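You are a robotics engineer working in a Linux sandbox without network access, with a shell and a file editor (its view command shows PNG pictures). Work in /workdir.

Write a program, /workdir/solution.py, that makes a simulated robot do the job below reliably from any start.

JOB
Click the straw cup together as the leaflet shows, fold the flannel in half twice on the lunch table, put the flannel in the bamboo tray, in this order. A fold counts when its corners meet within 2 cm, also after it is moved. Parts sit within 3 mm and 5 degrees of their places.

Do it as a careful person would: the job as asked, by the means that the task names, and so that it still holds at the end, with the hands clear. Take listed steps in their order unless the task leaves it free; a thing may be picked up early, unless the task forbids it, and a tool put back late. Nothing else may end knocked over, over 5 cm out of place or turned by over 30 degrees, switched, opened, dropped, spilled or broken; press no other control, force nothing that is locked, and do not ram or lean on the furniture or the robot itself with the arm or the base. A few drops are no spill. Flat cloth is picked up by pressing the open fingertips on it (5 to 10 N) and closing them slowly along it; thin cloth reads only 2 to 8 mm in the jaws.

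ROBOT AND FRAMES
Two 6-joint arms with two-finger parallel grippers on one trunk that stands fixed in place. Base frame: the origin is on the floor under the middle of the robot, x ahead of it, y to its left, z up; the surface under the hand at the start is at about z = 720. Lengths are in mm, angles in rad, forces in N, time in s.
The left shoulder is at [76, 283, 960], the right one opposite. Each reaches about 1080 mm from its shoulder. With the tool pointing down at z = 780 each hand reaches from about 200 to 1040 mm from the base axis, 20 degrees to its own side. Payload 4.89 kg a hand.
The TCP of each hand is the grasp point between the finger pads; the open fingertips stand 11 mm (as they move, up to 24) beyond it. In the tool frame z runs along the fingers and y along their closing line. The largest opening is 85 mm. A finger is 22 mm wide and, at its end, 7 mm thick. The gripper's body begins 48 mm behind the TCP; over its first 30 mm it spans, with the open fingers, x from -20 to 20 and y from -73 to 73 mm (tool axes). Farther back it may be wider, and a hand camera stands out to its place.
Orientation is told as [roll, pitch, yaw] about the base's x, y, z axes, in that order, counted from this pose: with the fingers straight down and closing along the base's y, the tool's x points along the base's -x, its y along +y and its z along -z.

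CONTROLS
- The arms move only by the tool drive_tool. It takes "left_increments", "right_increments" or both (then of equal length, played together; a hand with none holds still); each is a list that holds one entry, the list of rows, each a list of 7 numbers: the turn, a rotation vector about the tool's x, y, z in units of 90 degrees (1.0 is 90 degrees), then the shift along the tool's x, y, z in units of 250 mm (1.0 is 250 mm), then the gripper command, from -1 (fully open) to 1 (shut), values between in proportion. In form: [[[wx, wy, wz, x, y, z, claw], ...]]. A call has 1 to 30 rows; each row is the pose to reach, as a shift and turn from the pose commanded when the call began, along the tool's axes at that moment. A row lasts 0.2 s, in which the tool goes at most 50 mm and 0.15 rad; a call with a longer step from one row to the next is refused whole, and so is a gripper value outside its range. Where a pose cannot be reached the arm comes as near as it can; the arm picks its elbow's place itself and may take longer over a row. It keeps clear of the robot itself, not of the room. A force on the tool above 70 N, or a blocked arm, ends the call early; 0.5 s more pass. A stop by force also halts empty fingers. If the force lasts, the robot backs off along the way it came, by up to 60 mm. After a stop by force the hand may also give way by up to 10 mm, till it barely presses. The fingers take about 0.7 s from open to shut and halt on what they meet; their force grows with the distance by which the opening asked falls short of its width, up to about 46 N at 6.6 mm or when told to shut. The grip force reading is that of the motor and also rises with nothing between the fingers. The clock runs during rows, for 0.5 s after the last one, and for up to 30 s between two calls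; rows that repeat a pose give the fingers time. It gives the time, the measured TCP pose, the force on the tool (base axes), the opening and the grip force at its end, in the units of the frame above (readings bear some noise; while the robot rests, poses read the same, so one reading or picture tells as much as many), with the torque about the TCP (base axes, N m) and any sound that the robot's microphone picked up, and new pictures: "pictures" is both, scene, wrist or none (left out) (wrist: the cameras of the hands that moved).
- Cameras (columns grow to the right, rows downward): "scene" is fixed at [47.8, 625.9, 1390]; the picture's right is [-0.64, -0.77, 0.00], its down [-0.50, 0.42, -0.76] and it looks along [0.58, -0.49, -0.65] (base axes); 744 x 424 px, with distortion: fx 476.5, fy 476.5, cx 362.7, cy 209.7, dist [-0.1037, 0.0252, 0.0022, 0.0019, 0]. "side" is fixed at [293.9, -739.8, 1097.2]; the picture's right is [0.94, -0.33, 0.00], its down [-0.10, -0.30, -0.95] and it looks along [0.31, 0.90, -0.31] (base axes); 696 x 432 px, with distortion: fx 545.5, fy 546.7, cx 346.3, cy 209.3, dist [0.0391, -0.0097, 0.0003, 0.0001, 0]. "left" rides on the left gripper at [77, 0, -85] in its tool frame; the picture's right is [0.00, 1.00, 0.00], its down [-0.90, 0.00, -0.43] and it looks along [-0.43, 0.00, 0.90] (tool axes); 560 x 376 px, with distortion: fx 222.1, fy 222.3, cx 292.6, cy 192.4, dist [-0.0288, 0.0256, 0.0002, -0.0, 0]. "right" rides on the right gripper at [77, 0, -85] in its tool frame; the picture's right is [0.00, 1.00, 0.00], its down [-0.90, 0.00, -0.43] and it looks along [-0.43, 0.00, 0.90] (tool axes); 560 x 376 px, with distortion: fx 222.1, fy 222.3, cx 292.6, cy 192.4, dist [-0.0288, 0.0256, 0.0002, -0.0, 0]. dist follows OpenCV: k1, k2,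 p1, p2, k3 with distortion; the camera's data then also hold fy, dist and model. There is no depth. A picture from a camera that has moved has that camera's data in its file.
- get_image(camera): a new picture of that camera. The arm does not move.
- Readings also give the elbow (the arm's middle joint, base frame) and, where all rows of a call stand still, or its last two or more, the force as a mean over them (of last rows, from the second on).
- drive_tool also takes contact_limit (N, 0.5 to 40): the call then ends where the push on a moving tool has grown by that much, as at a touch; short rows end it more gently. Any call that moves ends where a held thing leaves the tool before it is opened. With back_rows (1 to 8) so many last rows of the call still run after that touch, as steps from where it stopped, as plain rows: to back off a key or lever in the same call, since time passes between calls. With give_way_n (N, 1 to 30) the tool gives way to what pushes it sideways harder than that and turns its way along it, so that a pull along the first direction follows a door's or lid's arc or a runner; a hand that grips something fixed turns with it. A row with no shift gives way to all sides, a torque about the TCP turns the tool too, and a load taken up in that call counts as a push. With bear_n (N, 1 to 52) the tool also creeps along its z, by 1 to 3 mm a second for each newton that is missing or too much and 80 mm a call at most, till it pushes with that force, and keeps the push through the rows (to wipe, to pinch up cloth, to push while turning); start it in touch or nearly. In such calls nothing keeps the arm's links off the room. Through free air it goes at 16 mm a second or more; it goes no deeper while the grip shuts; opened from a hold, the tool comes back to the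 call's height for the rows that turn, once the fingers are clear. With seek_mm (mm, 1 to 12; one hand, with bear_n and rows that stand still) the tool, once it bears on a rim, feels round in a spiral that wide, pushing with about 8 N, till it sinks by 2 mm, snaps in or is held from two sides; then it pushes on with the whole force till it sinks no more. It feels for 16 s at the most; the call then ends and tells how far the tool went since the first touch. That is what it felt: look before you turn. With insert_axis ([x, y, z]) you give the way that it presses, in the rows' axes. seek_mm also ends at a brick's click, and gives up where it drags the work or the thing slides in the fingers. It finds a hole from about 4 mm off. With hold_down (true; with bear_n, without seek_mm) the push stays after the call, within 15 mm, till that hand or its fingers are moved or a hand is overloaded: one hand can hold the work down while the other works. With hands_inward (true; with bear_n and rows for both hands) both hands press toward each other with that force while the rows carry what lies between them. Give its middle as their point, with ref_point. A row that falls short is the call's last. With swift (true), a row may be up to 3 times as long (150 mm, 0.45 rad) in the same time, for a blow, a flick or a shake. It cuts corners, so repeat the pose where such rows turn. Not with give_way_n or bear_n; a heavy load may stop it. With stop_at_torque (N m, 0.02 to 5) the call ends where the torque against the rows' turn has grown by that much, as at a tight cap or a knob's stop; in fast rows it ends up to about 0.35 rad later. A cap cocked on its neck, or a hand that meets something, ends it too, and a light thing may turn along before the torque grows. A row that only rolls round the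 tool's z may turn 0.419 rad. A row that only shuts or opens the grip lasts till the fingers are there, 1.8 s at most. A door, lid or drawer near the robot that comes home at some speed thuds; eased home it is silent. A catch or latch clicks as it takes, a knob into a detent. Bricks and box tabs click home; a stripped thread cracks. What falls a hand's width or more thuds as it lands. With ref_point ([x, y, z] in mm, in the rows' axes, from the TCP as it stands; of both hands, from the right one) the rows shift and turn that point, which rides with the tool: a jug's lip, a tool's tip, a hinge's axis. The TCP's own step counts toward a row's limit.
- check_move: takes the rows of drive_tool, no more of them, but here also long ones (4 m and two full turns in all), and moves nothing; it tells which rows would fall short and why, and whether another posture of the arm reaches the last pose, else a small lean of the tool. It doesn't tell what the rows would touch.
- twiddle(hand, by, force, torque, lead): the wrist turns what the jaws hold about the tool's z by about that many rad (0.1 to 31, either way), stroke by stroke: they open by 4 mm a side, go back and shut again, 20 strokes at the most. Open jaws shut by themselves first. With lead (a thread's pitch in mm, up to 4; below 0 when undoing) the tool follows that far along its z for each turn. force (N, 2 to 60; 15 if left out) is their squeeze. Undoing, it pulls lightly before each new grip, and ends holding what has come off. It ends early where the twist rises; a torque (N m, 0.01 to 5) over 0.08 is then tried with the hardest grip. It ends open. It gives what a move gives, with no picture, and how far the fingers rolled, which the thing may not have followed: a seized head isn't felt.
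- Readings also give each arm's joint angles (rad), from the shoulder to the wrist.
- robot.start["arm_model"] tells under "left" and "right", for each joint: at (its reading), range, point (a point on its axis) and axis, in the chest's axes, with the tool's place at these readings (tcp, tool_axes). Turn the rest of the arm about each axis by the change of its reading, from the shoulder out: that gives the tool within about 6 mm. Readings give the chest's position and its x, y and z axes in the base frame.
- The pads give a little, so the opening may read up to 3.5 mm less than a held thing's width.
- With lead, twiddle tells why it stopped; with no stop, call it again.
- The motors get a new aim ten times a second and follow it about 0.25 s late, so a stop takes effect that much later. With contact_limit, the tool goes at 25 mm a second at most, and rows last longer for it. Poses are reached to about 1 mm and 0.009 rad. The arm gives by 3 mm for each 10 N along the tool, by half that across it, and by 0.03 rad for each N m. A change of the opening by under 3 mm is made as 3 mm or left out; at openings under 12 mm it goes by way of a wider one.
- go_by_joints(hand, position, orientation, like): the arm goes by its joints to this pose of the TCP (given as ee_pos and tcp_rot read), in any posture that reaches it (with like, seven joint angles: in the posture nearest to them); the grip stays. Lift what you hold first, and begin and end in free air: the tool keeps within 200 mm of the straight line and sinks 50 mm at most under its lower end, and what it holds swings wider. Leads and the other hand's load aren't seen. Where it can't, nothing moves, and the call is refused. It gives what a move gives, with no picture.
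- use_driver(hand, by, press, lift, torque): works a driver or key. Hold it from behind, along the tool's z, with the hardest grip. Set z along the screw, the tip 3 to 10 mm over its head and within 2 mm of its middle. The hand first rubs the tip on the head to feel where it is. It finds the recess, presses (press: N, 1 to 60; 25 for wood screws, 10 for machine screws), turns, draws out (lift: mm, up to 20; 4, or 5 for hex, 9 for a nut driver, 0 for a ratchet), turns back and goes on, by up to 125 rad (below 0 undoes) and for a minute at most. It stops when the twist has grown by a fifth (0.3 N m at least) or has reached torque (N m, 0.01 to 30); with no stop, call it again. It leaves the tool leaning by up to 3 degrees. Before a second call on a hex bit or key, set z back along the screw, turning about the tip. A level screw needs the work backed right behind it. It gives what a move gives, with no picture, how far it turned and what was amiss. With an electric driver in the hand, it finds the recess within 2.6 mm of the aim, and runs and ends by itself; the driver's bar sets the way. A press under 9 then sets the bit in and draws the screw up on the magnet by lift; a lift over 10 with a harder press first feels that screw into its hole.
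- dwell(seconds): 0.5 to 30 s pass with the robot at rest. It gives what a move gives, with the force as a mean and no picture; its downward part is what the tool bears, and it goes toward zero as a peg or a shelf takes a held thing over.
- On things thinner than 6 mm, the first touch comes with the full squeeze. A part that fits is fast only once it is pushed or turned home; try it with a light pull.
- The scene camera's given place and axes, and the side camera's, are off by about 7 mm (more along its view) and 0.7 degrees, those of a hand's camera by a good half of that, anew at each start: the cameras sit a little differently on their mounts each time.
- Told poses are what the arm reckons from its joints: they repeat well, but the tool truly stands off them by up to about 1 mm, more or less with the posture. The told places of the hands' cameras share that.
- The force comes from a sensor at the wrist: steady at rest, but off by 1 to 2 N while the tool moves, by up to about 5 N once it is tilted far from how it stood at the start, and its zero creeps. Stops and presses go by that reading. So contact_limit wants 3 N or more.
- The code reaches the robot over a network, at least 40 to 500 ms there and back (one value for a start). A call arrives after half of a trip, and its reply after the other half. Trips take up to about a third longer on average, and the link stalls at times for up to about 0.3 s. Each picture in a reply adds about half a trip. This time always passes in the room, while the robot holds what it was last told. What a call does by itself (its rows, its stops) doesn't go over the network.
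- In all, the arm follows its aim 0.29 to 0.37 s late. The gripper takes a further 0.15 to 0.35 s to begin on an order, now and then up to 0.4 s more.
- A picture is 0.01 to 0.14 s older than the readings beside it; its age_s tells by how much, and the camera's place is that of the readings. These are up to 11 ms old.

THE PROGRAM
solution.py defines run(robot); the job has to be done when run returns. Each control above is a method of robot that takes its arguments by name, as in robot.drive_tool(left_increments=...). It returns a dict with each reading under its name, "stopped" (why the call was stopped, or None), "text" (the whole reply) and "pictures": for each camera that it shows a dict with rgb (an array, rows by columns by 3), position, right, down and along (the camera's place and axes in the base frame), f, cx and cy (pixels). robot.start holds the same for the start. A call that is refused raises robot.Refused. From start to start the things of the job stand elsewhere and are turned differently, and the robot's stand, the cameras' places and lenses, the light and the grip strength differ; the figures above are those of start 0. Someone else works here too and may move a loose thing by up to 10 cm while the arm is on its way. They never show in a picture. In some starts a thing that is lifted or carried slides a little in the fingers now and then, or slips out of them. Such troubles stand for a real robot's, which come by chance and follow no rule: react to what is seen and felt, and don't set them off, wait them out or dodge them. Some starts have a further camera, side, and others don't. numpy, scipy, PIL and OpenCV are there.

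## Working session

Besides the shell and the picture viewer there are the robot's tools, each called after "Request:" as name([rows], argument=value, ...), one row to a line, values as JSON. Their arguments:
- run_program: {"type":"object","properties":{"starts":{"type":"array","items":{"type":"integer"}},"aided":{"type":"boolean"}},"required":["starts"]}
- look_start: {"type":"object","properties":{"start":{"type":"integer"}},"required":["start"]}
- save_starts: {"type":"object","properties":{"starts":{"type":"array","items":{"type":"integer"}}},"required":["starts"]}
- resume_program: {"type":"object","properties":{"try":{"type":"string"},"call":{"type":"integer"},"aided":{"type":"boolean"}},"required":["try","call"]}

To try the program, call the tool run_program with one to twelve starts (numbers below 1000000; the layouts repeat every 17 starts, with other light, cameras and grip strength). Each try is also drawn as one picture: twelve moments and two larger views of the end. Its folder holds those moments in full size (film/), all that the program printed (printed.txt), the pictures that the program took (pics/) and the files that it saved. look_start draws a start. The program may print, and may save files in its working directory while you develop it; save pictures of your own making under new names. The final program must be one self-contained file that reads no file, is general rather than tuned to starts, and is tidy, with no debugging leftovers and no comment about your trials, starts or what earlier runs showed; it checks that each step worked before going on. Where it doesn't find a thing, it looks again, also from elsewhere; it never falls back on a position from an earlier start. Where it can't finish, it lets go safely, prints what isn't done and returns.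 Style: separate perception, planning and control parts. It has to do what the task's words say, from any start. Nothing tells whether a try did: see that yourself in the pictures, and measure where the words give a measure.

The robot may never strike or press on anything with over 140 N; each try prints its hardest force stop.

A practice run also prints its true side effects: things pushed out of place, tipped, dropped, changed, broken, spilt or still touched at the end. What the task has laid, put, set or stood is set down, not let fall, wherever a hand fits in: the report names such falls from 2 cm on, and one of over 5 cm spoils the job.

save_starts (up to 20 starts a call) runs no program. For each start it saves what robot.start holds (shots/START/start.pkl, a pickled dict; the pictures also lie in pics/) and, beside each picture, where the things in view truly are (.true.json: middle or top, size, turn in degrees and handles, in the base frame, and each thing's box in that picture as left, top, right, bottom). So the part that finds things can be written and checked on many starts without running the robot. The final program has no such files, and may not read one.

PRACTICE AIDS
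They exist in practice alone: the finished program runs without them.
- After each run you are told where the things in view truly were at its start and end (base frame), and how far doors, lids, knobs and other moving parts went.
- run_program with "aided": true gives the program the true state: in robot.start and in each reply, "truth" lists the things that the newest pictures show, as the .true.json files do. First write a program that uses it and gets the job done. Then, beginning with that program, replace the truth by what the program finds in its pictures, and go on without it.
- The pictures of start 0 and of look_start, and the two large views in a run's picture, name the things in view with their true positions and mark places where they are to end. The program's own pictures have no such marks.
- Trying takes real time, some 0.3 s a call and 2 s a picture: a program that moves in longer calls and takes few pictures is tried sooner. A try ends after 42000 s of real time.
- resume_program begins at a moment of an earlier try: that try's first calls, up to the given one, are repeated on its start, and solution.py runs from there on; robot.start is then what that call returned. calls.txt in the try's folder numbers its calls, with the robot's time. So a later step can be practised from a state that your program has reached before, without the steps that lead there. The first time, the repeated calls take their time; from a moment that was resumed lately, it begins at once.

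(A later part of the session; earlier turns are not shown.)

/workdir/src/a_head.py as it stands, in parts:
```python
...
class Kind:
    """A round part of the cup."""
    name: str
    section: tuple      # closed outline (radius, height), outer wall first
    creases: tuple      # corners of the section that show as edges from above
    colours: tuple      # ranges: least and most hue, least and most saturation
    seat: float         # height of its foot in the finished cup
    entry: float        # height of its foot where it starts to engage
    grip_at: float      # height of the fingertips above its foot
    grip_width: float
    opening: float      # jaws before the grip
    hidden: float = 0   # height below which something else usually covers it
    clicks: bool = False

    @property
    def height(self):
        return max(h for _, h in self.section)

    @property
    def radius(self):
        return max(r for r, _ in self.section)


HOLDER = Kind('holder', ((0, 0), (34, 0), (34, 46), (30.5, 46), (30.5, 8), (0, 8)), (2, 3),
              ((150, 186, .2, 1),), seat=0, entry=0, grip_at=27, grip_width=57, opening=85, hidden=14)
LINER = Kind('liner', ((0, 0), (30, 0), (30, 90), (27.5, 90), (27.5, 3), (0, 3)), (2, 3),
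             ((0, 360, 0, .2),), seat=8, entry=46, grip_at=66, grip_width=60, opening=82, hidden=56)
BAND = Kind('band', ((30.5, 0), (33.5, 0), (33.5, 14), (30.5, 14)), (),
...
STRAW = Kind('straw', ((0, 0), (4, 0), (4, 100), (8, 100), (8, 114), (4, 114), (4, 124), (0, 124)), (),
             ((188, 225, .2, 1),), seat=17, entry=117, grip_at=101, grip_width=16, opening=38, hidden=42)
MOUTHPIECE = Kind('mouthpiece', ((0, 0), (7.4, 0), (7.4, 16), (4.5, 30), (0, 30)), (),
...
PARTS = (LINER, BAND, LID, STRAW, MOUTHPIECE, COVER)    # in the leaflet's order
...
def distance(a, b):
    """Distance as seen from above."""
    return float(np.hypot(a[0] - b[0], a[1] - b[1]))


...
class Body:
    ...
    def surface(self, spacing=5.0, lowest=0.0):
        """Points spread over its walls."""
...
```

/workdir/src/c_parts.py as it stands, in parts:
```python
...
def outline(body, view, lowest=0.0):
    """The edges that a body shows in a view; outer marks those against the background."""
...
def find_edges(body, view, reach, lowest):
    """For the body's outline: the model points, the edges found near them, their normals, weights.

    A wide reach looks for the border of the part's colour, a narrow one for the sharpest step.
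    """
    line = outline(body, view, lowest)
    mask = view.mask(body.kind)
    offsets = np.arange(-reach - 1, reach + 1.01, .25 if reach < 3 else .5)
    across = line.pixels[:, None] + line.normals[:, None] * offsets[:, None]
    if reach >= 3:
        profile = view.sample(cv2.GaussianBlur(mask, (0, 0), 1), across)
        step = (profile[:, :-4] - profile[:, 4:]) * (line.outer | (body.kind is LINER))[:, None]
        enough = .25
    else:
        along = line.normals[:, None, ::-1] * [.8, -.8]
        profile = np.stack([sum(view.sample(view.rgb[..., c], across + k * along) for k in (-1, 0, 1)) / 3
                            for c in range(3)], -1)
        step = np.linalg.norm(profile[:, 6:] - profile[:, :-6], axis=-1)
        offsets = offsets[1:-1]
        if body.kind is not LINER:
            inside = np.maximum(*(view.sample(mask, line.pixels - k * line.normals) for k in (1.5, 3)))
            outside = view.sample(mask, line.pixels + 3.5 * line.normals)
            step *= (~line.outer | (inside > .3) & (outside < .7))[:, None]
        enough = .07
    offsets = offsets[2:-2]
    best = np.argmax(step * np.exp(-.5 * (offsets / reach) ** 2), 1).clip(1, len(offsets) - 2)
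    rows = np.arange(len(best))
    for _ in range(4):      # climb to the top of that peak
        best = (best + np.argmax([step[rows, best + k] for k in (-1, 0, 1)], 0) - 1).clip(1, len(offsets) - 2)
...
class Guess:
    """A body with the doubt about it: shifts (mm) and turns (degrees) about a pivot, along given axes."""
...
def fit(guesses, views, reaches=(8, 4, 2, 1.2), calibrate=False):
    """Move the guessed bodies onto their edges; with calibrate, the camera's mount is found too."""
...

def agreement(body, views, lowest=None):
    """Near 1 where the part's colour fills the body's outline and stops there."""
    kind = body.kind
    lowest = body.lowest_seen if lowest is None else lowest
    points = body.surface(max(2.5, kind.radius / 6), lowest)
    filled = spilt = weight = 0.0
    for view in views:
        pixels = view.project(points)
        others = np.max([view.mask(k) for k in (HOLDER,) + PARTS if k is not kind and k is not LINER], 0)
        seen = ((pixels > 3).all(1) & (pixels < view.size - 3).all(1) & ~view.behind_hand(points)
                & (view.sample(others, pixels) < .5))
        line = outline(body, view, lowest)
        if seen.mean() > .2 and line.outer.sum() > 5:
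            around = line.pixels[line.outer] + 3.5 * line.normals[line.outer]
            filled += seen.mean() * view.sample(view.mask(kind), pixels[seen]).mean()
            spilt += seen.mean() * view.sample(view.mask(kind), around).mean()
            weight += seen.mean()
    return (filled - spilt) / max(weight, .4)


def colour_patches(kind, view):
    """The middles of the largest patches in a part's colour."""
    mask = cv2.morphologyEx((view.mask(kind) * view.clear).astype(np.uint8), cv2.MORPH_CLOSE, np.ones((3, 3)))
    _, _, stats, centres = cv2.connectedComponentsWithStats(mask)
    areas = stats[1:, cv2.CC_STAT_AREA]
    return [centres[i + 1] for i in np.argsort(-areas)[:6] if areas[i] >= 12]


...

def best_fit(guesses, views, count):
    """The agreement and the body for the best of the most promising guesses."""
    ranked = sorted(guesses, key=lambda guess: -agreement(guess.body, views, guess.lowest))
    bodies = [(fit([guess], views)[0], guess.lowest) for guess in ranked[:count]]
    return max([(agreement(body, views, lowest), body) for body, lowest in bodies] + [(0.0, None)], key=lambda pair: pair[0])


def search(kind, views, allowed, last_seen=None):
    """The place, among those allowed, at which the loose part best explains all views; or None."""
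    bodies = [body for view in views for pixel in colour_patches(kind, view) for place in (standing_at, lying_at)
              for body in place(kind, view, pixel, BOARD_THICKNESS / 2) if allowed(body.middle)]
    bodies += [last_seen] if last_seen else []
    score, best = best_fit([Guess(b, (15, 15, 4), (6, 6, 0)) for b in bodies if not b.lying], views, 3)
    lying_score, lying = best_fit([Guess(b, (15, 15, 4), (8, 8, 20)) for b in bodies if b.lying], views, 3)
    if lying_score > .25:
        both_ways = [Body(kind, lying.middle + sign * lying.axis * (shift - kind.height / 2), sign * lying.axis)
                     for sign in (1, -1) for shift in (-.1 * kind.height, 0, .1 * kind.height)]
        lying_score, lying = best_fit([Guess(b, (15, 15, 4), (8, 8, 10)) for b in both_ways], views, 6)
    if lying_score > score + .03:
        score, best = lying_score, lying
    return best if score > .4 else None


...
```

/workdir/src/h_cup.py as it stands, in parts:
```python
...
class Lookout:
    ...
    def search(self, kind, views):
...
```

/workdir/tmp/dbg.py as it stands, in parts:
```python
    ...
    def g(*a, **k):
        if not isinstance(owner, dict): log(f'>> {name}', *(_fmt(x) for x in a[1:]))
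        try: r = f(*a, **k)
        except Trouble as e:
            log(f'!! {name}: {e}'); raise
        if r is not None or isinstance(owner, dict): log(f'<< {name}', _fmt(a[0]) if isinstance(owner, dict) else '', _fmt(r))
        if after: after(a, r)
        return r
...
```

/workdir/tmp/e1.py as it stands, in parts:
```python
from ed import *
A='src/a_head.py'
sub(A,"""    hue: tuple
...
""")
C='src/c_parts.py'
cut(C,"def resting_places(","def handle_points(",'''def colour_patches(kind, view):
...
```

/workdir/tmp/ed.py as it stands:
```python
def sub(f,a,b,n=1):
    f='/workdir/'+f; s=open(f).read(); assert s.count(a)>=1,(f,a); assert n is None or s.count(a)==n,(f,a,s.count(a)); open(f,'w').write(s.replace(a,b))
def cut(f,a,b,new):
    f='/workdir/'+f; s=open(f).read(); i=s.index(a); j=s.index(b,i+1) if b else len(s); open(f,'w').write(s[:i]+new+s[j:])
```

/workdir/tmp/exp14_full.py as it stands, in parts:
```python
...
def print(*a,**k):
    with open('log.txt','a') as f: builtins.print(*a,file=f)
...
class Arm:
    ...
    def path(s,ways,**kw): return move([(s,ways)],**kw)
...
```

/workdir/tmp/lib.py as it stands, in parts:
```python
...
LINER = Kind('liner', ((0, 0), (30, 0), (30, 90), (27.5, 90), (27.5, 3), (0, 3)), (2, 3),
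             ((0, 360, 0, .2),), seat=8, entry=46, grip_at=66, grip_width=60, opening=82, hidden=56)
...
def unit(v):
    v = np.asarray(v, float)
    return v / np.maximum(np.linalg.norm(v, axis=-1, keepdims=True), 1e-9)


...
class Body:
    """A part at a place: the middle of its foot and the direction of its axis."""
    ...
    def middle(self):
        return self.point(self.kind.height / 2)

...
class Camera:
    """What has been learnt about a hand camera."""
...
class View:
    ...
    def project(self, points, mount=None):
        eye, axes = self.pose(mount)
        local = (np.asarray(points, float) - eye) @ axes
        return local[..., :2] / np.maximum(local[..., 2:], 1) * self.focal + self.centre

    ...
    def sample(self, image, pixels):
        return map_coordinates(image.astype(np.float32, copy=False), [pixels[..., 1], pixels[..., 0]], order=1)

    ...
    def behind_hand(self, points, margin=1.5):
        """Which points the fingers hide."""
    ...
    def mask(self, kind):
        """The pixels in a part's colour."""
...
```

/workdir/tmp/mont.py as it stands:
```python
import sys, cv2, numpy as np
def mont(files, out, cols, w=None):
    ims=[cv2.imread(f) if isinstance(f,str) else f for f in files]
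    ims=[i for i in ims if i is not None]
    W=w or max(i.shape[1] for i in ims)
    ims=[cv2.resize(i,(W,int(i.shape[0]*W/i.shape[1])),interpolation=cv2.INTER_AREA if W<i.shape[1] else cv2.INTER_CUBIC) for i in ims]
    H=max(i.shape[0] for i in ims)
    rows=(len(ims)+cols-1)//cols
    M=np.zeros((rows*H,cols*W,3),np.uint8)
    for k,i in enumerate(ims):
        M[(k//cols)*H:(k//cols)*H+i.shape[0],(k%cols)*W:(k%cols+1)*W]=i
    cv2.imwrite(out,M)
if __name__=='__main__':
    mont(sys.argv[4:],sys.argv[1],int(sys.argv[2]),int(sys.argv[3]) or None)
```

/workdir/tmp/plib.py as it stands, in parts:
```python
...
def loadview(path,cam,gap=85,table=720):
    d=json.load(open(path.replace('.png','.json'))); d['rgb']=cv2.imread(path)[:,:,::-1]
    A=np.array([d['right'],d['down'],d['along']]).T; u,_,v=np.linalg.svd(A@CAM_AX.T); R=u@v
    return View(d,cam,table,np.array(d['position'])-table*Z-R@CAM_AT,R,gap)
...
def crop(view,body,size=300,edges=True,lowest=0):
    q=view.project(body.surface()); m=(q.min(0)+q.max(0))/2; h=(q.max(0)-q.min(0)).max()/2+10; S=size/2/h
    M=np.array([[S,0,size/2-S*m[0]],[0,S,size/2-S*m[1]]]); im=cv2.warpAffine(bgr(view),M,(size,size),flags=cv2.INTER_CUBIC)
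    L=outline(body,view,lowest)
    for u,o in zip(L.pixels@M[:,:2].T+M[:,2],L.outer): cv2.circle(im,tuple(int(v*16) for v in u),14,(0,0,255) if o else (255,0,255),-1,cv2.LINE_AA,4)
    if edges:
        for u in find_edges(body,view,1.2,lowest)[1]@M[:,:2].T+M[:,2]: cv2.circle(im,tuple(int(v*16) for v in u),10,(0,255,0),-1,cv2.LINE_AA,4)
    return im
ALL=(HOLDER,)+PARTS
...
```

```bash
cd /workdir; tmp/sum.sh 017
```

```text
== 017_start1 DROPS (cover) REAL 576  mount [-0.85, -5.62, -4.29, -0.17, 0.27, 0.14] table 720.0
   |liner stock stock [98:a move was refused: the rows must be a list of] stock [109:a move was refused: the rows must be a list of] stock [116:a move was refused: the rows must be a list of] stock [123:a move was refused: the rows must be a list of] stock [128:a move was refused: the rows must be a list of] stock |liner stock [167:a move was refused: the rows must be a list of] [176:a move was refused: the rows must be a list of]
== 017_start10 DROPS (straw) REAL 1953  mount [-0.36, 0.97, -10.26, -0.59, -0.21, -0.12] table 720.0
   |liner t12 |band |lid snap |straw thud DROP [194:test drop] stock |straw t88 ag0.35st seek rim seek rim seek rim [287:the straw catches on the rim] stock |straw t88 ag0.36st top |mouthpiece snap |cover snap
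== 017_start14 DROPS (straw) REAL 4020  mount [-5.34, -2.08, -1.89, 0.1, -0.17, -0.01] table 720.0
   |liner |band |lid snap |straw thud DROP [192:test drop] stock |straw ERR227[1.1, 3.9, -16.5]t90/88 ag0.13st stock ERR254[1.1, 3.8, -16.0]t90/88 ag0.15st stock ERR281[1.1, 3.5, -15.4]t90/88 ag0.17st stock [305:the straw does not stay where it is seen] stock |straw t88 ag0.31st seek rim seek rim seek rim [405:the straw catches on the rim] stock |straw ERR441[0.1, 2.2, -9.4]t90/88 ag0.20st stock ERR468[1.0, 4.4, -16.8]t90/88 ag0.17st stock ERR495[0.0, 2.4, -10.9]t87/88 ag0.25st stock [518:the straw does not stay where it is seen] stock |straw t88 ag0.34st seek rim seek rim seek rim [614:the straw catches on the rim] stock |straw t88 ag0.35st seek rim seek rim top |mouthpiece t102 seek snap |cover seek snap
== 017_start2 DROPS (cover) REAL 133  
   [31:the holder or the board with the parts is nowh] [60:the holder or the board with the parts is nowh]
== 017_start3 DROPS (cover) REAL 698  mount [-0.56, -3.31, -1.8, 0.0, -0.07, -0.01] table 720.0
   |liner stock stock [100:a move was refused: the rows must be a list of] stock [111:a move was refused: the rows must be a list of] stock [118:a move was refused: the rows must be a list of] stock [125:a move was refused: the rows must be a list of] stock [130:a move was refused: the rows must be a list of] stock |liner ERR167[-219.0, -259.8, -17.2]t86/0 ag0.17li stock stock [199:a move was refused: the rows must be a list of] [208:a move was refused: the rows must be a list of]
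== 017_start5 DROPS (lid) REAL 5382  mount [-1.26, -5.51, 2.43, 0.12, 0.31, 0.15] table 720.0
   |liner stock ERR96[-200.7, -251.7, -17.3]t96/0 ag0.33li [103:the liner is not between the fingers] stock |liner ERR143[-205.2, -292.8, -18.5]t86/0 ag0.22li stock ERR173[-205.7, -288.9, -18.3]t87/0 ag0.13li stock ERR203[-202.8, -285.6, -22.9]t78/0 ag0.19li stock [229:the liner does not stay where it is seen] stock |liner ERR268[-216.3, -283.6, -18.6]t85/0 ag0.10li stock stock stock stock ERR374[-197.7, -264.5, -21.8]t92/0 ag0.41li [381:the liner is not between the fingers] stock |liner ERR421[-216.8, -287.1, -17.3]t91/0 ag0.21li stock ERR451[-199.7, -279.1, -18.1]t106/0 ag0.32li [458:the liner is not between the fingers] stock |liner stock stock ERR553[-217.6, -308.1, -18.0]t85/0 ag0.11li stock ERR583[-209.8, -313.5, -20.7]t80/0 ag0.22li stock [609:the liner does not stay where it is seen] stock |liner stock stock stock |band |lid DROP [812:test drop] stock |lid ERR842[-0.3, 0.5, 8.0]t0/180 stock ERR869[-0.2, 0.4, 8.0]t0/180 stock ERR896[-0.1, 0.5, 8.0]t0/180 stock [919:the lid does not stay where it is seen] stock |lid ERR950[-0.2, 0.2, 8.0]t0/180 stock ERR977[-1.1, 0.5, 8.0]t0/180 stock ERR1004[-0.3, 0.2, 8.0]t0/180 stock [1027:the lid does not stay where it is seen] stock |lid ERR1058[-0.8, 0.9, 8.0]t0/180 stock ERR1085[-1.4, 0.1, 8.0]t0/180 stock ERR1112[-0.9, 0.2, 8.0]t0/180 stock [1135:the lid does not stay where it is seen] stock |lid ERR1166[-1.0, 0.4, 8.0]t0/180 stock ERR1193[-0.9, 0.5, 8.0]t0/180 stock ERR1220[-0.7, 0.6, 8.0]t0/180 stock [1243:the lid does not stay where it is seen] stock |lid ERR1274[-0.7, 0.4, 8.0]t0/180 stock ERR1301[-0.7, 0.3, 8.0]t0/180 stock ERR1328[-0.6, 0.5, 8.0]t0/180 stock [1351:the lid does not stay where it is seen] [1356:the lid does not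 stay where it is seen]
== 017_start6 DROPS (straw) REAL 4667  mount [1.61, -0.32, 2.88, 0.2, -0.12, -0.07] table 720.0
   [51:row 20 held thing left the tool; the commanded] stock |liner |band |lid snap |straw thud DROP [235:test drop] stock |straw ERR271[-0.5, -1.7, -12.4]t78/88 aside [283:a move was refused: the rows must be a list of] stock |straw t88 seek rim seek rim seek rim [381:the straw catches on the rim] stock |straw t88 seek rim seek rim top |mouthpiece ERR505[0.9, 0.7, -3.6]t69/102 [525:the mouthpiece met nothing where the cup shoul] [528:the mouthpiece met nothing where the cup shoul] stock |mouthpiece ERR563[1.6, 1.1, 0.8]t72/90 seek rim seek rim seek rim [626:the mouthpiece catches on the rim] stock |mouthpiece ERR662[0.6, 0.9, 0.5]t72/90 seek rim seek rim seek rim [718:the mouthpiece catches on the rim] stock |mouthpiece t90 top snap |cover snap
== 017_start7 DROPS (lid) REAL 3050  mount [-0.95, -0.96, 1.81, -0.32, 0.2, 0.1] table 720.0
   |liner |band t13 |lid ag0.30li stock thud DROP [189:test drop] stock |lid ag0.00li stock seek snap |straw ag0.21st stock seek rim seek rim seek rim [386:the straw catches on the rim] stock |straw ERR423[-0.5, 0.2, -5.5]t88/88 aside ERR440[0.2, -0.7, -2.7]t86/88 seek rim seek rim seek rim [501:the straw catches on the rim] stock |straw [544:the straw is nowhere to be seen] stock |straw [588:the straw is nowhere to be seen] stock |straw [632:the straw is nowhere to be seen] stock |straw [676:the straw is nowhere to be seen] [683:the straw is nowhere to be seen]
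== 017_start8 DROPS (cover) REAL 1812  mount [-0.93, 0.75, -1.04, -0.34, -0.04, -0.01] table 720.0
   |liner |band |lid snap |straw seek rim seek rim seek rim [254:the straw catches on the rim] stock |straw t88 seek rim seek rim seek rim [346:the straw catches on the rim] stock |straw ERR385[-1.2, 1.0, -2.8]t93/93 stock [392:a move was refused: the rows must be a list of] stock [402:a move was refused: the rows must be a list of] stock [409:a move was refused: the rows must be a list of] stock [416:a move was refused: the rows must be a list of] [421:a move was refused: the rows must be a list of]
== 017_start9 DROPS (mouthpiece) REAL 3346  mount [1.72, -0.08, -3.56, -0.25, 0.1, 0.05] table 720.0
   [51:row 1 held thing left the tool; the commanded ] stock stock |liner |band |lid ag0.40li seek snap |straw ag0.26st stock seek rim seek rim seek rim [349:the straw catches on the rim] stock |straw ERR386[0.8, 1.2, -3.6]t91/92 seek thud [409:the straw has slipped out of the fingers] stock |straw t88 seek rim top |mouthpiece thud DROP [525:test drop] stock |mouthpiece ERR555[-0.5, -0.1, 1.5]t93/102 top snap |cover seek rim snap
```

```bash
cd /workdir; sed -n '88,98p' runs/017_start1/log.txt | cut -c1-150; echo; sed -n '4,14p' runs/017_start2/log.txt | cut -c1-130; for s in 1 3 5; do grep -m3 "search liner" runs/017_start$s/log.txt | cut -c1-130; done; python3 tmp/mont.py tmp/o.png 3 400 runs/017_start2/pics/002_right.png runs/017_start2/pics/003_right.png $(ls runs/017_start5/pics/*_right.png | sed -n '2p;5p') $(ls runs/017_start1/pics/*_right.png | sed -n '5p') $(ls runs/017_start3/pics/*_right.png | sed -n '5p')
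```

```text
   SEEN lid mid [599.9, -168.6, 22.0] ax [0.018, 0.037, 0.999] ERR [-0.1, 1.4, 0.0] tilt 2/0
   SEEN straw mid [695.9, -338.4, 70.7] ax [-0.001, -0.01, 1.0] ERR [0.9, 1.6, 0.7] tilt 1/0
   SEEN mouthpiece mid [595.1, -254.4, 23.2] ax [0.011, 0.019, 1.0] ERR [0.1, 0.6, 0.2] tilt 1/0
   SEEN cover mid [600.7, -324.7, 42.8] ax [0.001, 0.002, 1.0] ERR [0.7, 0.3, 0.8] tilt 0/0
>> look_closely liner
   136.3 r n18 [765.7, 302.4, 112.9] > [734.0, 196.4, 153.6] y130 l0 F[0.4, -0.5, 0.5] g82.2/0.2 wrist  right hand out of reach, approached as far as 
   137.6 r n5 [821.2, 249.0, 112.9] > [735.6, 196.1, 152.4] y130 l1 F[0.3, -0.1, -0.2] g82.2/0.0 wrist  right hand out of reach, approached as far as 
<< search liner None
>> take_stock
   139.2 r n24 [632.0, -206.7, 245.0] > [734.2, 195.2, 172.9] y130 l1 F[0.1, -0.2, -0.1] g82.2/0.1  right hand out of reach, approached as far as the 
!! take_stock: a move was refused: the rows must be a list of 1 to 30 entries

   4.2 r n6 [600.0, -210.0, 335.0] > [600.3, -210.5, 335.4] y-0 l0 F[0.1, -0.3, 0.0] g85.2/0.1 wrist  
   6.9 r n8 [600.0, -210.0, 335.0] > [599.9, -210.1, 335.1] y-0 l25 F[0.8, 0.8, 1.2] g85.2/0.0 wrist  
<< search holder None
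<< search liner liner mid [824.7, -43.0, 33.2] ax [0.925, -0.335, 0.182] ERR [234.7, 174.0, -19.8] tilt 80/0
<< search band None
<< search lid lid mid [786.3, 93.9, 19.0] ax [-0.076, 0.037, 0.996] ERR [286.3, 313.9, -3.0] tilt 5/0
<< search straw None
<< search mouthpiece None
<< search cover None
   14.3 r n11 [520.0, -480.0, 335.0] > [519.9, -480.0, 335.6] y0 l15 F[-0.4, 0.1, 0.3] g85.2/0.0 wrist  
<< search holder None
<< search liner liner mid [692.8, -167.4, 52.5] ax [0.066, 0.019, 0.998] ERR [2.8, -0.4, -0.5] tilt 4/0
<< search liner None
<< search liner liner mid [690.0, -167.5, 55.5] ax [0.014, 0.023, 1.0] ERR [-0.0, -0.5, 2.5] tilt 2/0
<< search liner liner mid [822.9, -220.1, 35.0] ax [0.996, 0.063, -0.064] ERR [61.9, 1.9, -18.0] tilt 94/0
<< search liner liner mid [466.7, -192.9, 48.6] ax [0.025, -0.028, 0.999] ERR [-294.3, 29.1, -4.4] tilt 2/0
<< search liner None
<< search liner liner mid [753.6, -166.5, 47.1] ax [0.1, -0.011, 0.995] ERR [7.6, 1.5, -5.9] tilt 6/0
<< search liner None
<< search liner liner mid [745.1, -168.0, 54.5] ax [0.0, 0.012, 1.0] ERR [-0.9, -0.0, 1.5] tilt 1/0
```

View /workdir/tmp/o.png

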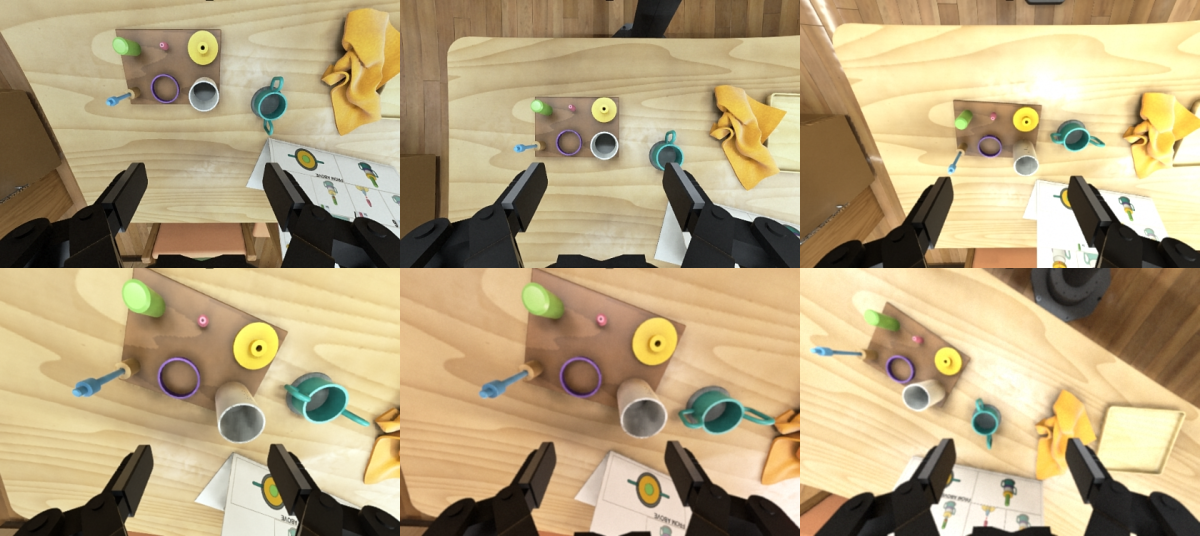

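```bash
cd /workdir && for s in 7 8 9 10 6; do echo == $s; grep -h "HELD straw\|<< bring_over_cup  straw\|<< pick_up  (straw\|SEEN lid.*103" runs/017_start$s/log.txt | sed 's/mid \[[^]]*\] ax \[[^]]*\] ERR/ERR/; s/Way.*yaw/yaw/' | cut -c1-100 | head -5; done; sed -n '205,228p' runs/017_start8/log.txt | grep "^   [0-9]" | cut -c1-120
```

```text
== 7
   SEEN lid ERR [-1.1, -1.1, 0.0] tilt 0/0
<< pick_up  (straw mid [-0.0, 0.0, 62.3] ax [-0.003, -0.0, -1.0], yaw 85 lean 1))
   SEEN lid ERR [-0.8, -0.8, 0.0] tilt 0/0
<< bring_over_cup  straw mid [-0.9, 0.4, 62.4] ax [-0.001, -0.016, -1.0]
   HELD straw ERR [1.0, -0.2, 0.1] tilt 1/1
== 8
<< pick_up  (straw mid [-0.9, 0.0, 61.5] ax [0.006, 0.0, -1.0], yaw 15 lean 0))
   SEEN lid ERR [-0.6, 0.2, 0.0] tilt 0/0
<< bring_over_cup  straw mid [-2.0, -1.5, 61.8] ax [0.027, 0.037, -0.999]
   HELD straw ERR [1.9, -0.1, 0.3] tilt 2/1
   SEEN lid ERR [-0.7, 1.0, 0.0] tilt 0/0
== 9
   SEEN lid ERR [0.1, 0.1, 0.0] tilt 0/0
<< pick_up  (straw mid [-0.6, 0.0, 62.3] ax [0.004, -0.0, -1.0], yaw 85 lean 1))
   SEEN lid ERR [0.4, 0.7, 0.0] tilt 0/0
<< bring_over_cup  straw mid [-1.0, 0.0, 62.1] ax [0.005, -0.0, -1.0]
   HELD straw ERR [1.5, -0.9, 0.2] tilt 0/1
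== 10
<< pick_up  (straw mid [-0.2, 0.0, 62.8] ax [-0.003, -0.0, -1.0], yaw -15 lean 1))
   SEEN lid ERR [-1.2, -0.0, 0.0] tilt 0/0
   SEEN lid ERR [-1.0, -0.8, 0.0] tilt 0/0
<< pick_up  (straw mid [-44.6, 0.0, 42.3] ax [0.907, 0.0, -0.422], yaw 89 lean 22))
<< bring_over_cup  straw mid [-45.0, -0.1, 43.1] ax [0.902, -0.001, -0.433]
== 6
<< pick_up  (straw mid [-0.6, 0.0, 62.7] ax [0.003, -0.0, -1.0], yaw 0 lean 0))
   SEEN lid ERR [1.5, -0.7, 0.0] tilt 0/0
   SEEN lid ERR [0.9, -1.0, 0.0] tilt 0/0
   SEEN lid ERR [1.4, -0.8, 0.0] tilt 0/0
   SEEN lid ERR [1.1, -0.6, 0.0] tilt 0/0
   220.8 r n2 [543.0, -370.9, 243.8] > [542.8, -371.2, 243.7] y0 l3 F[-0.3, -0.1, 0.2] g15.6/32.7  
   221.9 r n2 [543.8, -371.3, 243.8] > [543.5, -372.0, 243.7] y0 l3 F[-0.7, 0.1, 0.2] g15.6/32.8  
   223.2 r n29 [543.8, -371.3, 128.8] > [543.8, -372.3, 241.3] y0 l3 F[-0.5, -0.3, 1.7] g15.6/32.7 9 stopped in row 4 (r
   240.6 r n3 [543.8, -372.3, 241.3] > [544.7, -371.9, 239.6] y0 l3 F[-0.1, -0.6, 9.4] g15.6/33.3 12 4 [-0.0299955002024
   241.5 r n1 [543.8, -372.3, 244.1] > [544.4, -371.4, 239.8] y0 l3 F[0.1, -0.6, 3.3] g15.6/33.0  
   242.7 r n2 [544.4, -371.4, 264.8] > [543.9, -371.2, 263.7] y-0 l3 F[-0.5, 0.4, -0.5] g15.6/33.0  
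   244.8 r n7 [618.1, -367.6, 258.7] > [617.1, -367.2, 257.3] y0 l3 F[-1.1, -0.2, -0.2] g15.6/33.1 wrist  
   246.7 r n5 [542.2, -370.6, 256.7] > [541.5, -370.8, 255.8] y0 l2 F[-0.1, 0.3, 0.2] g15.6/33.3  
   248.1 r n3 [542.2, -370.6, 243.7] > [541.6, -370.6, 242.7] y0 l2 F[-0.7, 0.1, 0.0] g15.6/33.4 5  
   249.2 r n2 [543.4, -370.9, 243.7] > [543.1, -371.0, 242.6] y0 l2 F[-0.8, 0.0, 0.5] g15.6/32.9  
   250.3 r n2 [543.1, -370.9, 243.7] > [543.1, -371.0, 242.6] y0 l2 F[-0.8, 0.1, 0.3] g15.6/32.9  
   251.5 r n2 [542.8, -370.8, 243.7] > [543.1, -371.0, 242.6] y0 l2 F[-0.8, 0.3, 0.2] g15.6/32.9  
   252.8 r n29 [542.8, -370.8, 128.7] > [542.5, -370.2, 239.9] y0 l2 F[-0.6, 0.2, 1.7] g15.6/32.8 9 stopped in row 4 (ri
```

```bash
cd /workdir && cat > tmp/ev.py <<'E'
from plib import *
def events(run):
    """log lines with the pictures taken so far and a camera as calibrated"""
    d=f'/workdir/runs/{run}/'; L=open(d+'log.txt').read().split('\n')
    pics=sorted(p for p in glob.glob(d+'pics/*.png') if not os.path.basename(p).startswith('000')); k=0; out=[]; taken=[]
    m=[l for l in L if 'EDGE' in l]; mount=np.array(eval(re.search(r'mount (\[.*?\])',m[0])[1]))/[1,1,1,57,57,57] if m else np.zeros(6)
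    for i,l in enumerate(L):
        if re.match(r'   [\d.]+ [lr] n',l) and ' wrist' in l:
            taken=taken+[(pics[k],float(re.search(r' g([\d.]+)/',l)[1]))]; k+=1
        out.append((i+1,l,taken))
    assert k==len(pics),(k,len(pics))
    cam=Camera(); loadview(pics[0],cam); cam.mount=mount
    return out,cam
def views(taken,n,cam): return [loadview(p,cam,g) for p,g in taken[-n:]]
def body_of(l):
    m=re.search(r'(\w+) mid (\[.*?\]) ax (\[.*?\])',l); k=next(k for k in ALL if k.name==m[1]); ax=unit(eval(m[3])); return Body(k,np.array(eval(m[2]))-ax*k.height/2,ax)
def err_of(l): return np.array(eval(re.search(r'ERR (\[.*?\])',l)[1]))
E
cat > tmp/t9.py <<'E'
from ev import *
ims=[]
for run in ('017_start7','017_start8','017_start9','017_start10','017_start14'):
    E,cam=events(run)
    i,l,t=next(e for e in E if 'HELD straw' in e[1]); v,=views(t,1,cam); b=body_of(l)
    im=crop(v,b,340); ims.append(im[:,60:280]); print(run,l[:110])
cv2.imwrite('tmp/o.png',np.hstack(ims))
E
python3 tmp/t9.py
```

```text
017_start7    HELD straw mid [569.0, -594.2, 196.1] ax [-0.005, -0.015, 1.0] ERR [1.0, -0.2, 0.1] tilt 1/1
017_start8    HELD straw mid [620.9, -372.1, 196.3] ax [-0.013, 0.037, 0.999] ERR [1.9, -0.1, 0.3] tilt 2/1
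017_start9    HELD straw mid [568.5, -581.9, 197.2] ax [0.0, 0.001, 1.0] ERR [1.5, -0.9, 0.2] tilt 0/1
017_start10    HELD straw mid [547.9, -473.1, 229.1] ax [-0.005, -0.013, 1.0] ERR [0.9, 0.9, 0.1] tilt 1/1
017_start14    HELD straw mid [451.4, -520.7, 229.9] ax [0.001, -0.011, 1.0] ERR [0.4, -1.7, 0.9] tilt 1/1
```

View /workdir/tmp/o.png

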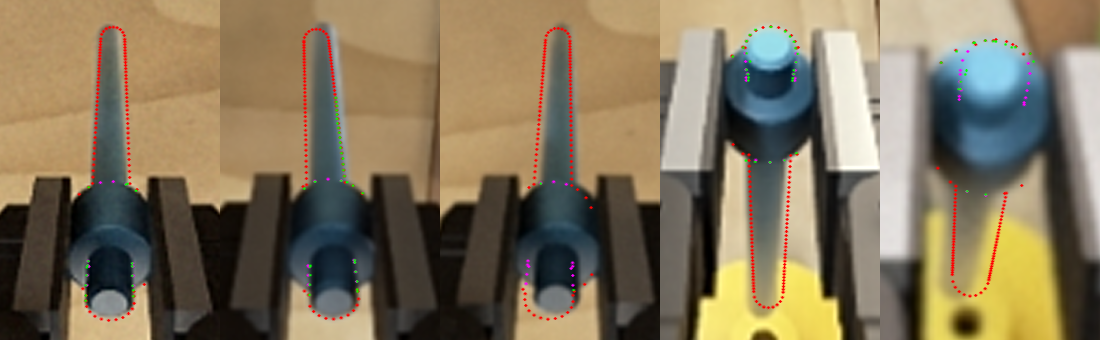

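```bash
cd /workdir && cat > tmp/t10.py <<'E'
from ev import *
def support(b,V):
    a=n=0
    for v in V:
        L=outline(b,v,b.lowest_seen); p,f,nn,w=find_edges(b,v,1.2,b.lowest_seen)
        off=np.abs(((v.project(p)-f)*nn).sum(1)); a+=(np.minimum(w*2,1)*(off<1)).sum(); n+=len(L.points)
    return a/max(n,1)
for run in ('017_start1','017_start3','017_start5','017_start10','017_start8'):
    E,cam=events(run); truth=None; cnt=0; seen=set()
    for j,(i,l,t) in enumerate(E):
        if l.startswith('<< search liner liner') and truth is None or l.startswith('<< search liner liner') and truth is not None:
            truth=body_of(l).middle-err_of(l)
        if l.startswith('<< search liner') and truth is not None and len(t)>=5 and cnt<6:
            ctx=next(e[1] for e in E[j::-1] if e[1].startswith('>> ')); n=2 if 'look_closely' in ctx else 1 if 'widely' in ctx else 3
            V=views(t,n,cam); tb=Body(LINER,truth-45*Z,Z); tb,=fit([Guess(tb,(3,3,2),(6,6,0))],V,(2,1.2)); cnt+=1
            s=f'{run} {i} n{n} TRUE ag {agreement(tb,V):.2f} sup {support(tb,V):.2f}'
            if 'None' not in l and np.linalg.norm(err_of(l))>15: b=body_of(l); s+=f' | FALSE {b.middle.round()} t{b.tilt:.0f} ag {agreement(b,V):.2f} sup {support(b,V):.2f}'
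            print(s,'NONE' if 'None' in l else '')
E
python3 tmp/t10.py
```

```text
017_start1 21 n3 TRUE ag 0.73 sup 0.97 NONE
017_start1 65 n2 TRUE ag 0.82 sup 0.71 
017_start1 77 n3 TRUE ag 0.50 sup 0.91 | FALSE [821. 249.  37.] t85 ag 0.83 sup 0.83 
017_start1 95 n2 TRUE ag 0.00 sup 0.00 NONE
017_start1 137 n3 TRUE ag 0.51 sup 0.89 | FALSE [809. 260.  36.] t95 ag 0.85 sup 0.82 
017_start1 164 n2 TRUE ag 0.00 sup 0.00 NONE
017_start3 30 n3 TRUE ag 0.72 sup 0.89 | FALSE [ 467. -193.   49.] t2 ag 0.42 sup 0.25 
017_start3 73 n2 TRUE ag 0.00 sup 0.00 NONE
017_start3 80 n3 TRUE ag 0.61 sup 0.73 | FALSE [895. 136.  35.] t87 ag 0.85 sup 1.00 
017_start3 97 n3 TRUE ag 0.71 sup 0.64 NONE
017_start3 139 n3 TRUE ag 0.59 sup 0.72 | FALSE [ 551. -480.   36.] t87 ag 0.58 sup 0.26 
017_start3 166 n2 TRUE ag 0.00 sup 0.00 | FALSE [ 542. -482.   36.] t85 ag 0.46 sup 0.10 
017_start5 21 n3 TRUE ag 0.65 sup 0.94 NONE
017_start5 65 n2 TRUE ag 0.74 sup 0.86 
017_start5 77 n3 TRUE ag 0.44 sup 0.90 | FALSE [ 551. -433.   34.] t78 ag 0.60 sup 0.20 
017_start5 95 n2 TRUE ag 0.00 sup 0.00 | FALSE [ 545. -420.   35.] t94 ag 0.40 sup 0.18 
017_start5 115 n3 TRUE ag 0.44 sup 0.82 | FALSE [ 540. -446.   36.] t88 ag 0.52 sup 0.23 
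017_start5 142 n2 TRUE ag 0.00 sup 0.00 | FALSE [ 541. -460.   34.] t89 ag 0.47 sup 0.10 
017_start10 21 n3 TRUE ag 0.49 sup 0.38 
017_start10 66 n2 TRUE ag 0.39 sup 0.17 
017_start8 21 n3 TRUE ag 0.76 sup 0.95 
017_start8 65 n2 TRUE ag 0.86 sup 0.78 
```

```bash
cd /workdir && cat > tmp/e5.py <<'E'
from ed import *
C='src/c_parts.py'
sub(C,"    if reach >= 3:\n","    if reach >= 3 and body.kind is not LINER:\n")
sub(C,"* (line.outer | (body.kind is LINER))[:, None]","* line.outer[:, None]")
sub(C,"        if body.kind is not LINER:\n            inside","        if not body.kind.pale:\n            inside")
sub('src/a_head.py',"    clicks: bool = False\n","    clicks: bool = False\n    pale: bool = False  # its upright walls take on the table's colour\n")
sub('src/a_head.py',"opening=82, hidden=56)","opening=82, hidden=56, pale=True)")
sub('src/a_head.py',"opening=38, hidden=42)","opening=38, hidden=42, pale=True)")
cut(C,"def agreement(","def colour_patches(",'''def agreement(body, views, lowest=None):
    """Near 1 where the part's colour fills the body's outline and stops there, at sharp edges."""
    kind = body.kind
    lowest = body.lowest_seen if lowest is None else lowest
    points = body.surface(max(2.5, kind.radius / 6), lowest)
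    if kind.pale and not body.lying:
        points = points[(points - body.foot) @ body.axis > kind.height - 25]
    total = weight = 0.0
    for view in views:
        pixels = view.project(points)
        others = np.max([view.mask(k) for k in (HOLDER,) + PARTS if k is not kind and k is not LINER], 0)
        in_sight = (pixels > 3).all(1) & (pixels < view.size - 3).all(1) & ~view.behind_hand(points)
        seen = in_sight & (view.sample(others, pixels) < .5)
        line = outline(body, view, lowest)
        if seen.mean() > .2 and line.outer.sum() > 5:
            around = line.pixels[line.outer] + 3.5 * line.normals[line.outer]
            score = view.sample(view.mask(kind), pixels[seen]).mean() - view.sample(view.mask(kind), around).mean()
            if kind is LINER:
                on_edges, found, normals, weights = find_edges(body, view, 1.2, lowest)
                close = np.abs(((view.project(on_edges) - found) * normals).sum(1)) < 1
                score = min(score, (np.minimum(2 * weights, 1) * close).sum() / len(line.points))
            total, weight = total + seen.mean() * score, weight + seen.mean()
    return total / max(weight, .4 * len(views))


''')
cut(C,"def best_fit(","def search(",'''def best_fit(guesses, views, count):
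    """The agreement and the body for the best of the most promising guesses."""
    ranked = sorted(guesses, key=lambda guess: -colour_fill(guess.body, views))
    bodies = [(fit([guess], views)[0], guess.lowest) for guess in ranked[:count]]
    return max([(agreement(body, views, lowest), body) for body, lowest in bodies] + [(0.0, None)], key=lambda pair: pair[0])


''')
sub(C,"def colour_patches(",'''def colour_fill(body, views):
    """A quick measure of how well the part's colour marks a body's place."""
    kind = body.kind
    points = body.surface(max(4, kind.radius / 3), kind.height - 25 if kind.pale and not body.lying else body.lowest_seen)
    ring = np.vstack([points + (points - body.middle) * [s, s, 0] for s in (.7,)])
    return sum(view.sample(view.mask(kind), view.project(points)).mean()
               - .5 * view.sample(view.mask(kind), view.project(ring)).mean() for view in views)


def colour_patches(''')
E
python3 tmp/e5.py; cat > tmp/cases.py <<'E'
from ev import *
def cases(run,kinds,limit=3,lying=None):
    E,cam=events(run); n_of={}
    for j,(i,l,t) in enumerate(E):
        m=re.match(r'<< search (\w+) ',l)
        if not m or m[1] not in kinds: continue
        near=sorted((abs(jj-j)+(1000 if any(x[1].startswith(('DROPPED','>> bring','>> lay')) for x in E[min(j,jj):max(j,jj)]) else 0),jj) for jj,e in enumerate(E) if f'{m[1]} mid' in e[1] and 'ERR' in e[1] and abs(jj-j)<150)
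        if not near or near[0][0]>1000: continue
        tl=E[near[0][1]][1]; truth=body_of(tl).middle-err_of(tl); tilt=int(re.search(r'tilt \d+/(\d+)',tl)[1])
        if m[1]=='holder': truth[2]=23
        if lying is not None and lying!=(tilt>40): continue
        ctx=next(e[1] for e in E[j::-1] if e[1].startswith('>> ')); cal=any('EDGE' in e[1] for e in E[:j])
        n=2 if 'look_closely' in ctx else 1 if 'widely' in ctx else 3 if cal or any(' g14' in e[1] or ' g13' in e[1] for e in E[:j]) else 2
        key=(m[1],n,cal)
        n_of[key]=n_of.get(key,0)+1
        if n_of[key]>limit: continue
        c=cam
        if not cal: c=Camera(); c.gains=cam.gains
        V=views(t,n,c); k=next(k for k in ALL if k.name==m[1])
        if max(v.clear[tuple(np.clip(v.project(truth)[::-1],0,v.size[::-1]-1).astype(int))] for v in V)==0: continue
        yield i,k,V,truth,tilt,l
E
cat > tmp/t11.py <<'E'
from cases import *
kinds=sys.argv[1].split(','); limit=int(sys.argv[2])
for run in sys.argv[3:]:
    out=[]
    for i,k,V,truth,tilt,l in cases(run,kinds,limit):
        t0=time.time(); b=search(k,V,lambda p: abs(p[0]-truth[0])<280 and abs(p[1]-truth[1])<350)
        out.append(f'{i}{k.name[:2]}n{len(V)}:'+('NONE' if b is None else f'{distance(b.middle,truth):.0f}/{b.middle[2]-truth[2]:.0f} t{b.tilt:.0f}/{tilt} {agreement(b,V):.2f}'))
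    print(run[4:],' | '.join(out),flush=True)
E
time python3 tmp/t11.py liner 1 $(ls runs | grep "^01[67]" | grep -v start2$)
```

```text
start0 6lin2:5/-14 t2/0 0.72 | 55lin2:1/-2 t3/0 0.64
start10 6lin2:7/-15 t95/12 0.67 | 84lin2:4/-5 t6/12 0.47
start4 6lin2:4/-4 t8/0 0.71 | 62lin2:NONE
start1 7lin2:4/-4 t6/0 0.72 | 21lin3:NONE | 65lin2:0/3 t2/0 0.80 | 77lin3:2/2 t5/0 0.64
start10 7lin2:7/-17 t103/12 0.68 | 21lin3:1/-7 t12/12 0.57 | 66lin2:1/1 t11/12 0.84
start14 7lin2:6/-2 t6/0 0.60 | 24lin3:NONE | 68lin2:4/1 t5/0 0.73
start3 7lin2:5/-6 t6/0 0.64 | 30lin3:6/7 t7/0 0.52 | 80lin3:4/-1 t7/0 0.64
start5 7lin2:8/-6 t5/0 0.67 | 21lin3:NONE | 65lin2:2/-1 t6/0 0.49 | 77lin3:2/0 t5/0 0.56 | 519lin1:2/-5 t7/0 0.63
start6 7lin2:2/-3 t7/0 0.72 | 21lin3:3/2 t6/0 0.65 | 61lin3:2/-0 t0/0 0.87 | 105lin2:3/-2 t7/0 0.48
start7 7lin2:4/-1 t5/0 0.69 | 24lin3:3/1 t5/0 0.81 | 69lin2:1/1 t1/0 0.72
start8 7lin2:5/-4 t8/0 0.75 | 21lin3:2/-5 t4/0 0.65 | 65lin2:3/-3 t3/0 0.51
start9 7lin2:4/-4 t8/0 0.70 | 21lin3:3/-3 t5/0 0.51 | 63lin3:1/0 t1/0 0.80 | 131lin2:291/-19 t87/0 0.64
real	1m2.307s
user	1m2.532s
sys	0m0.335s
```

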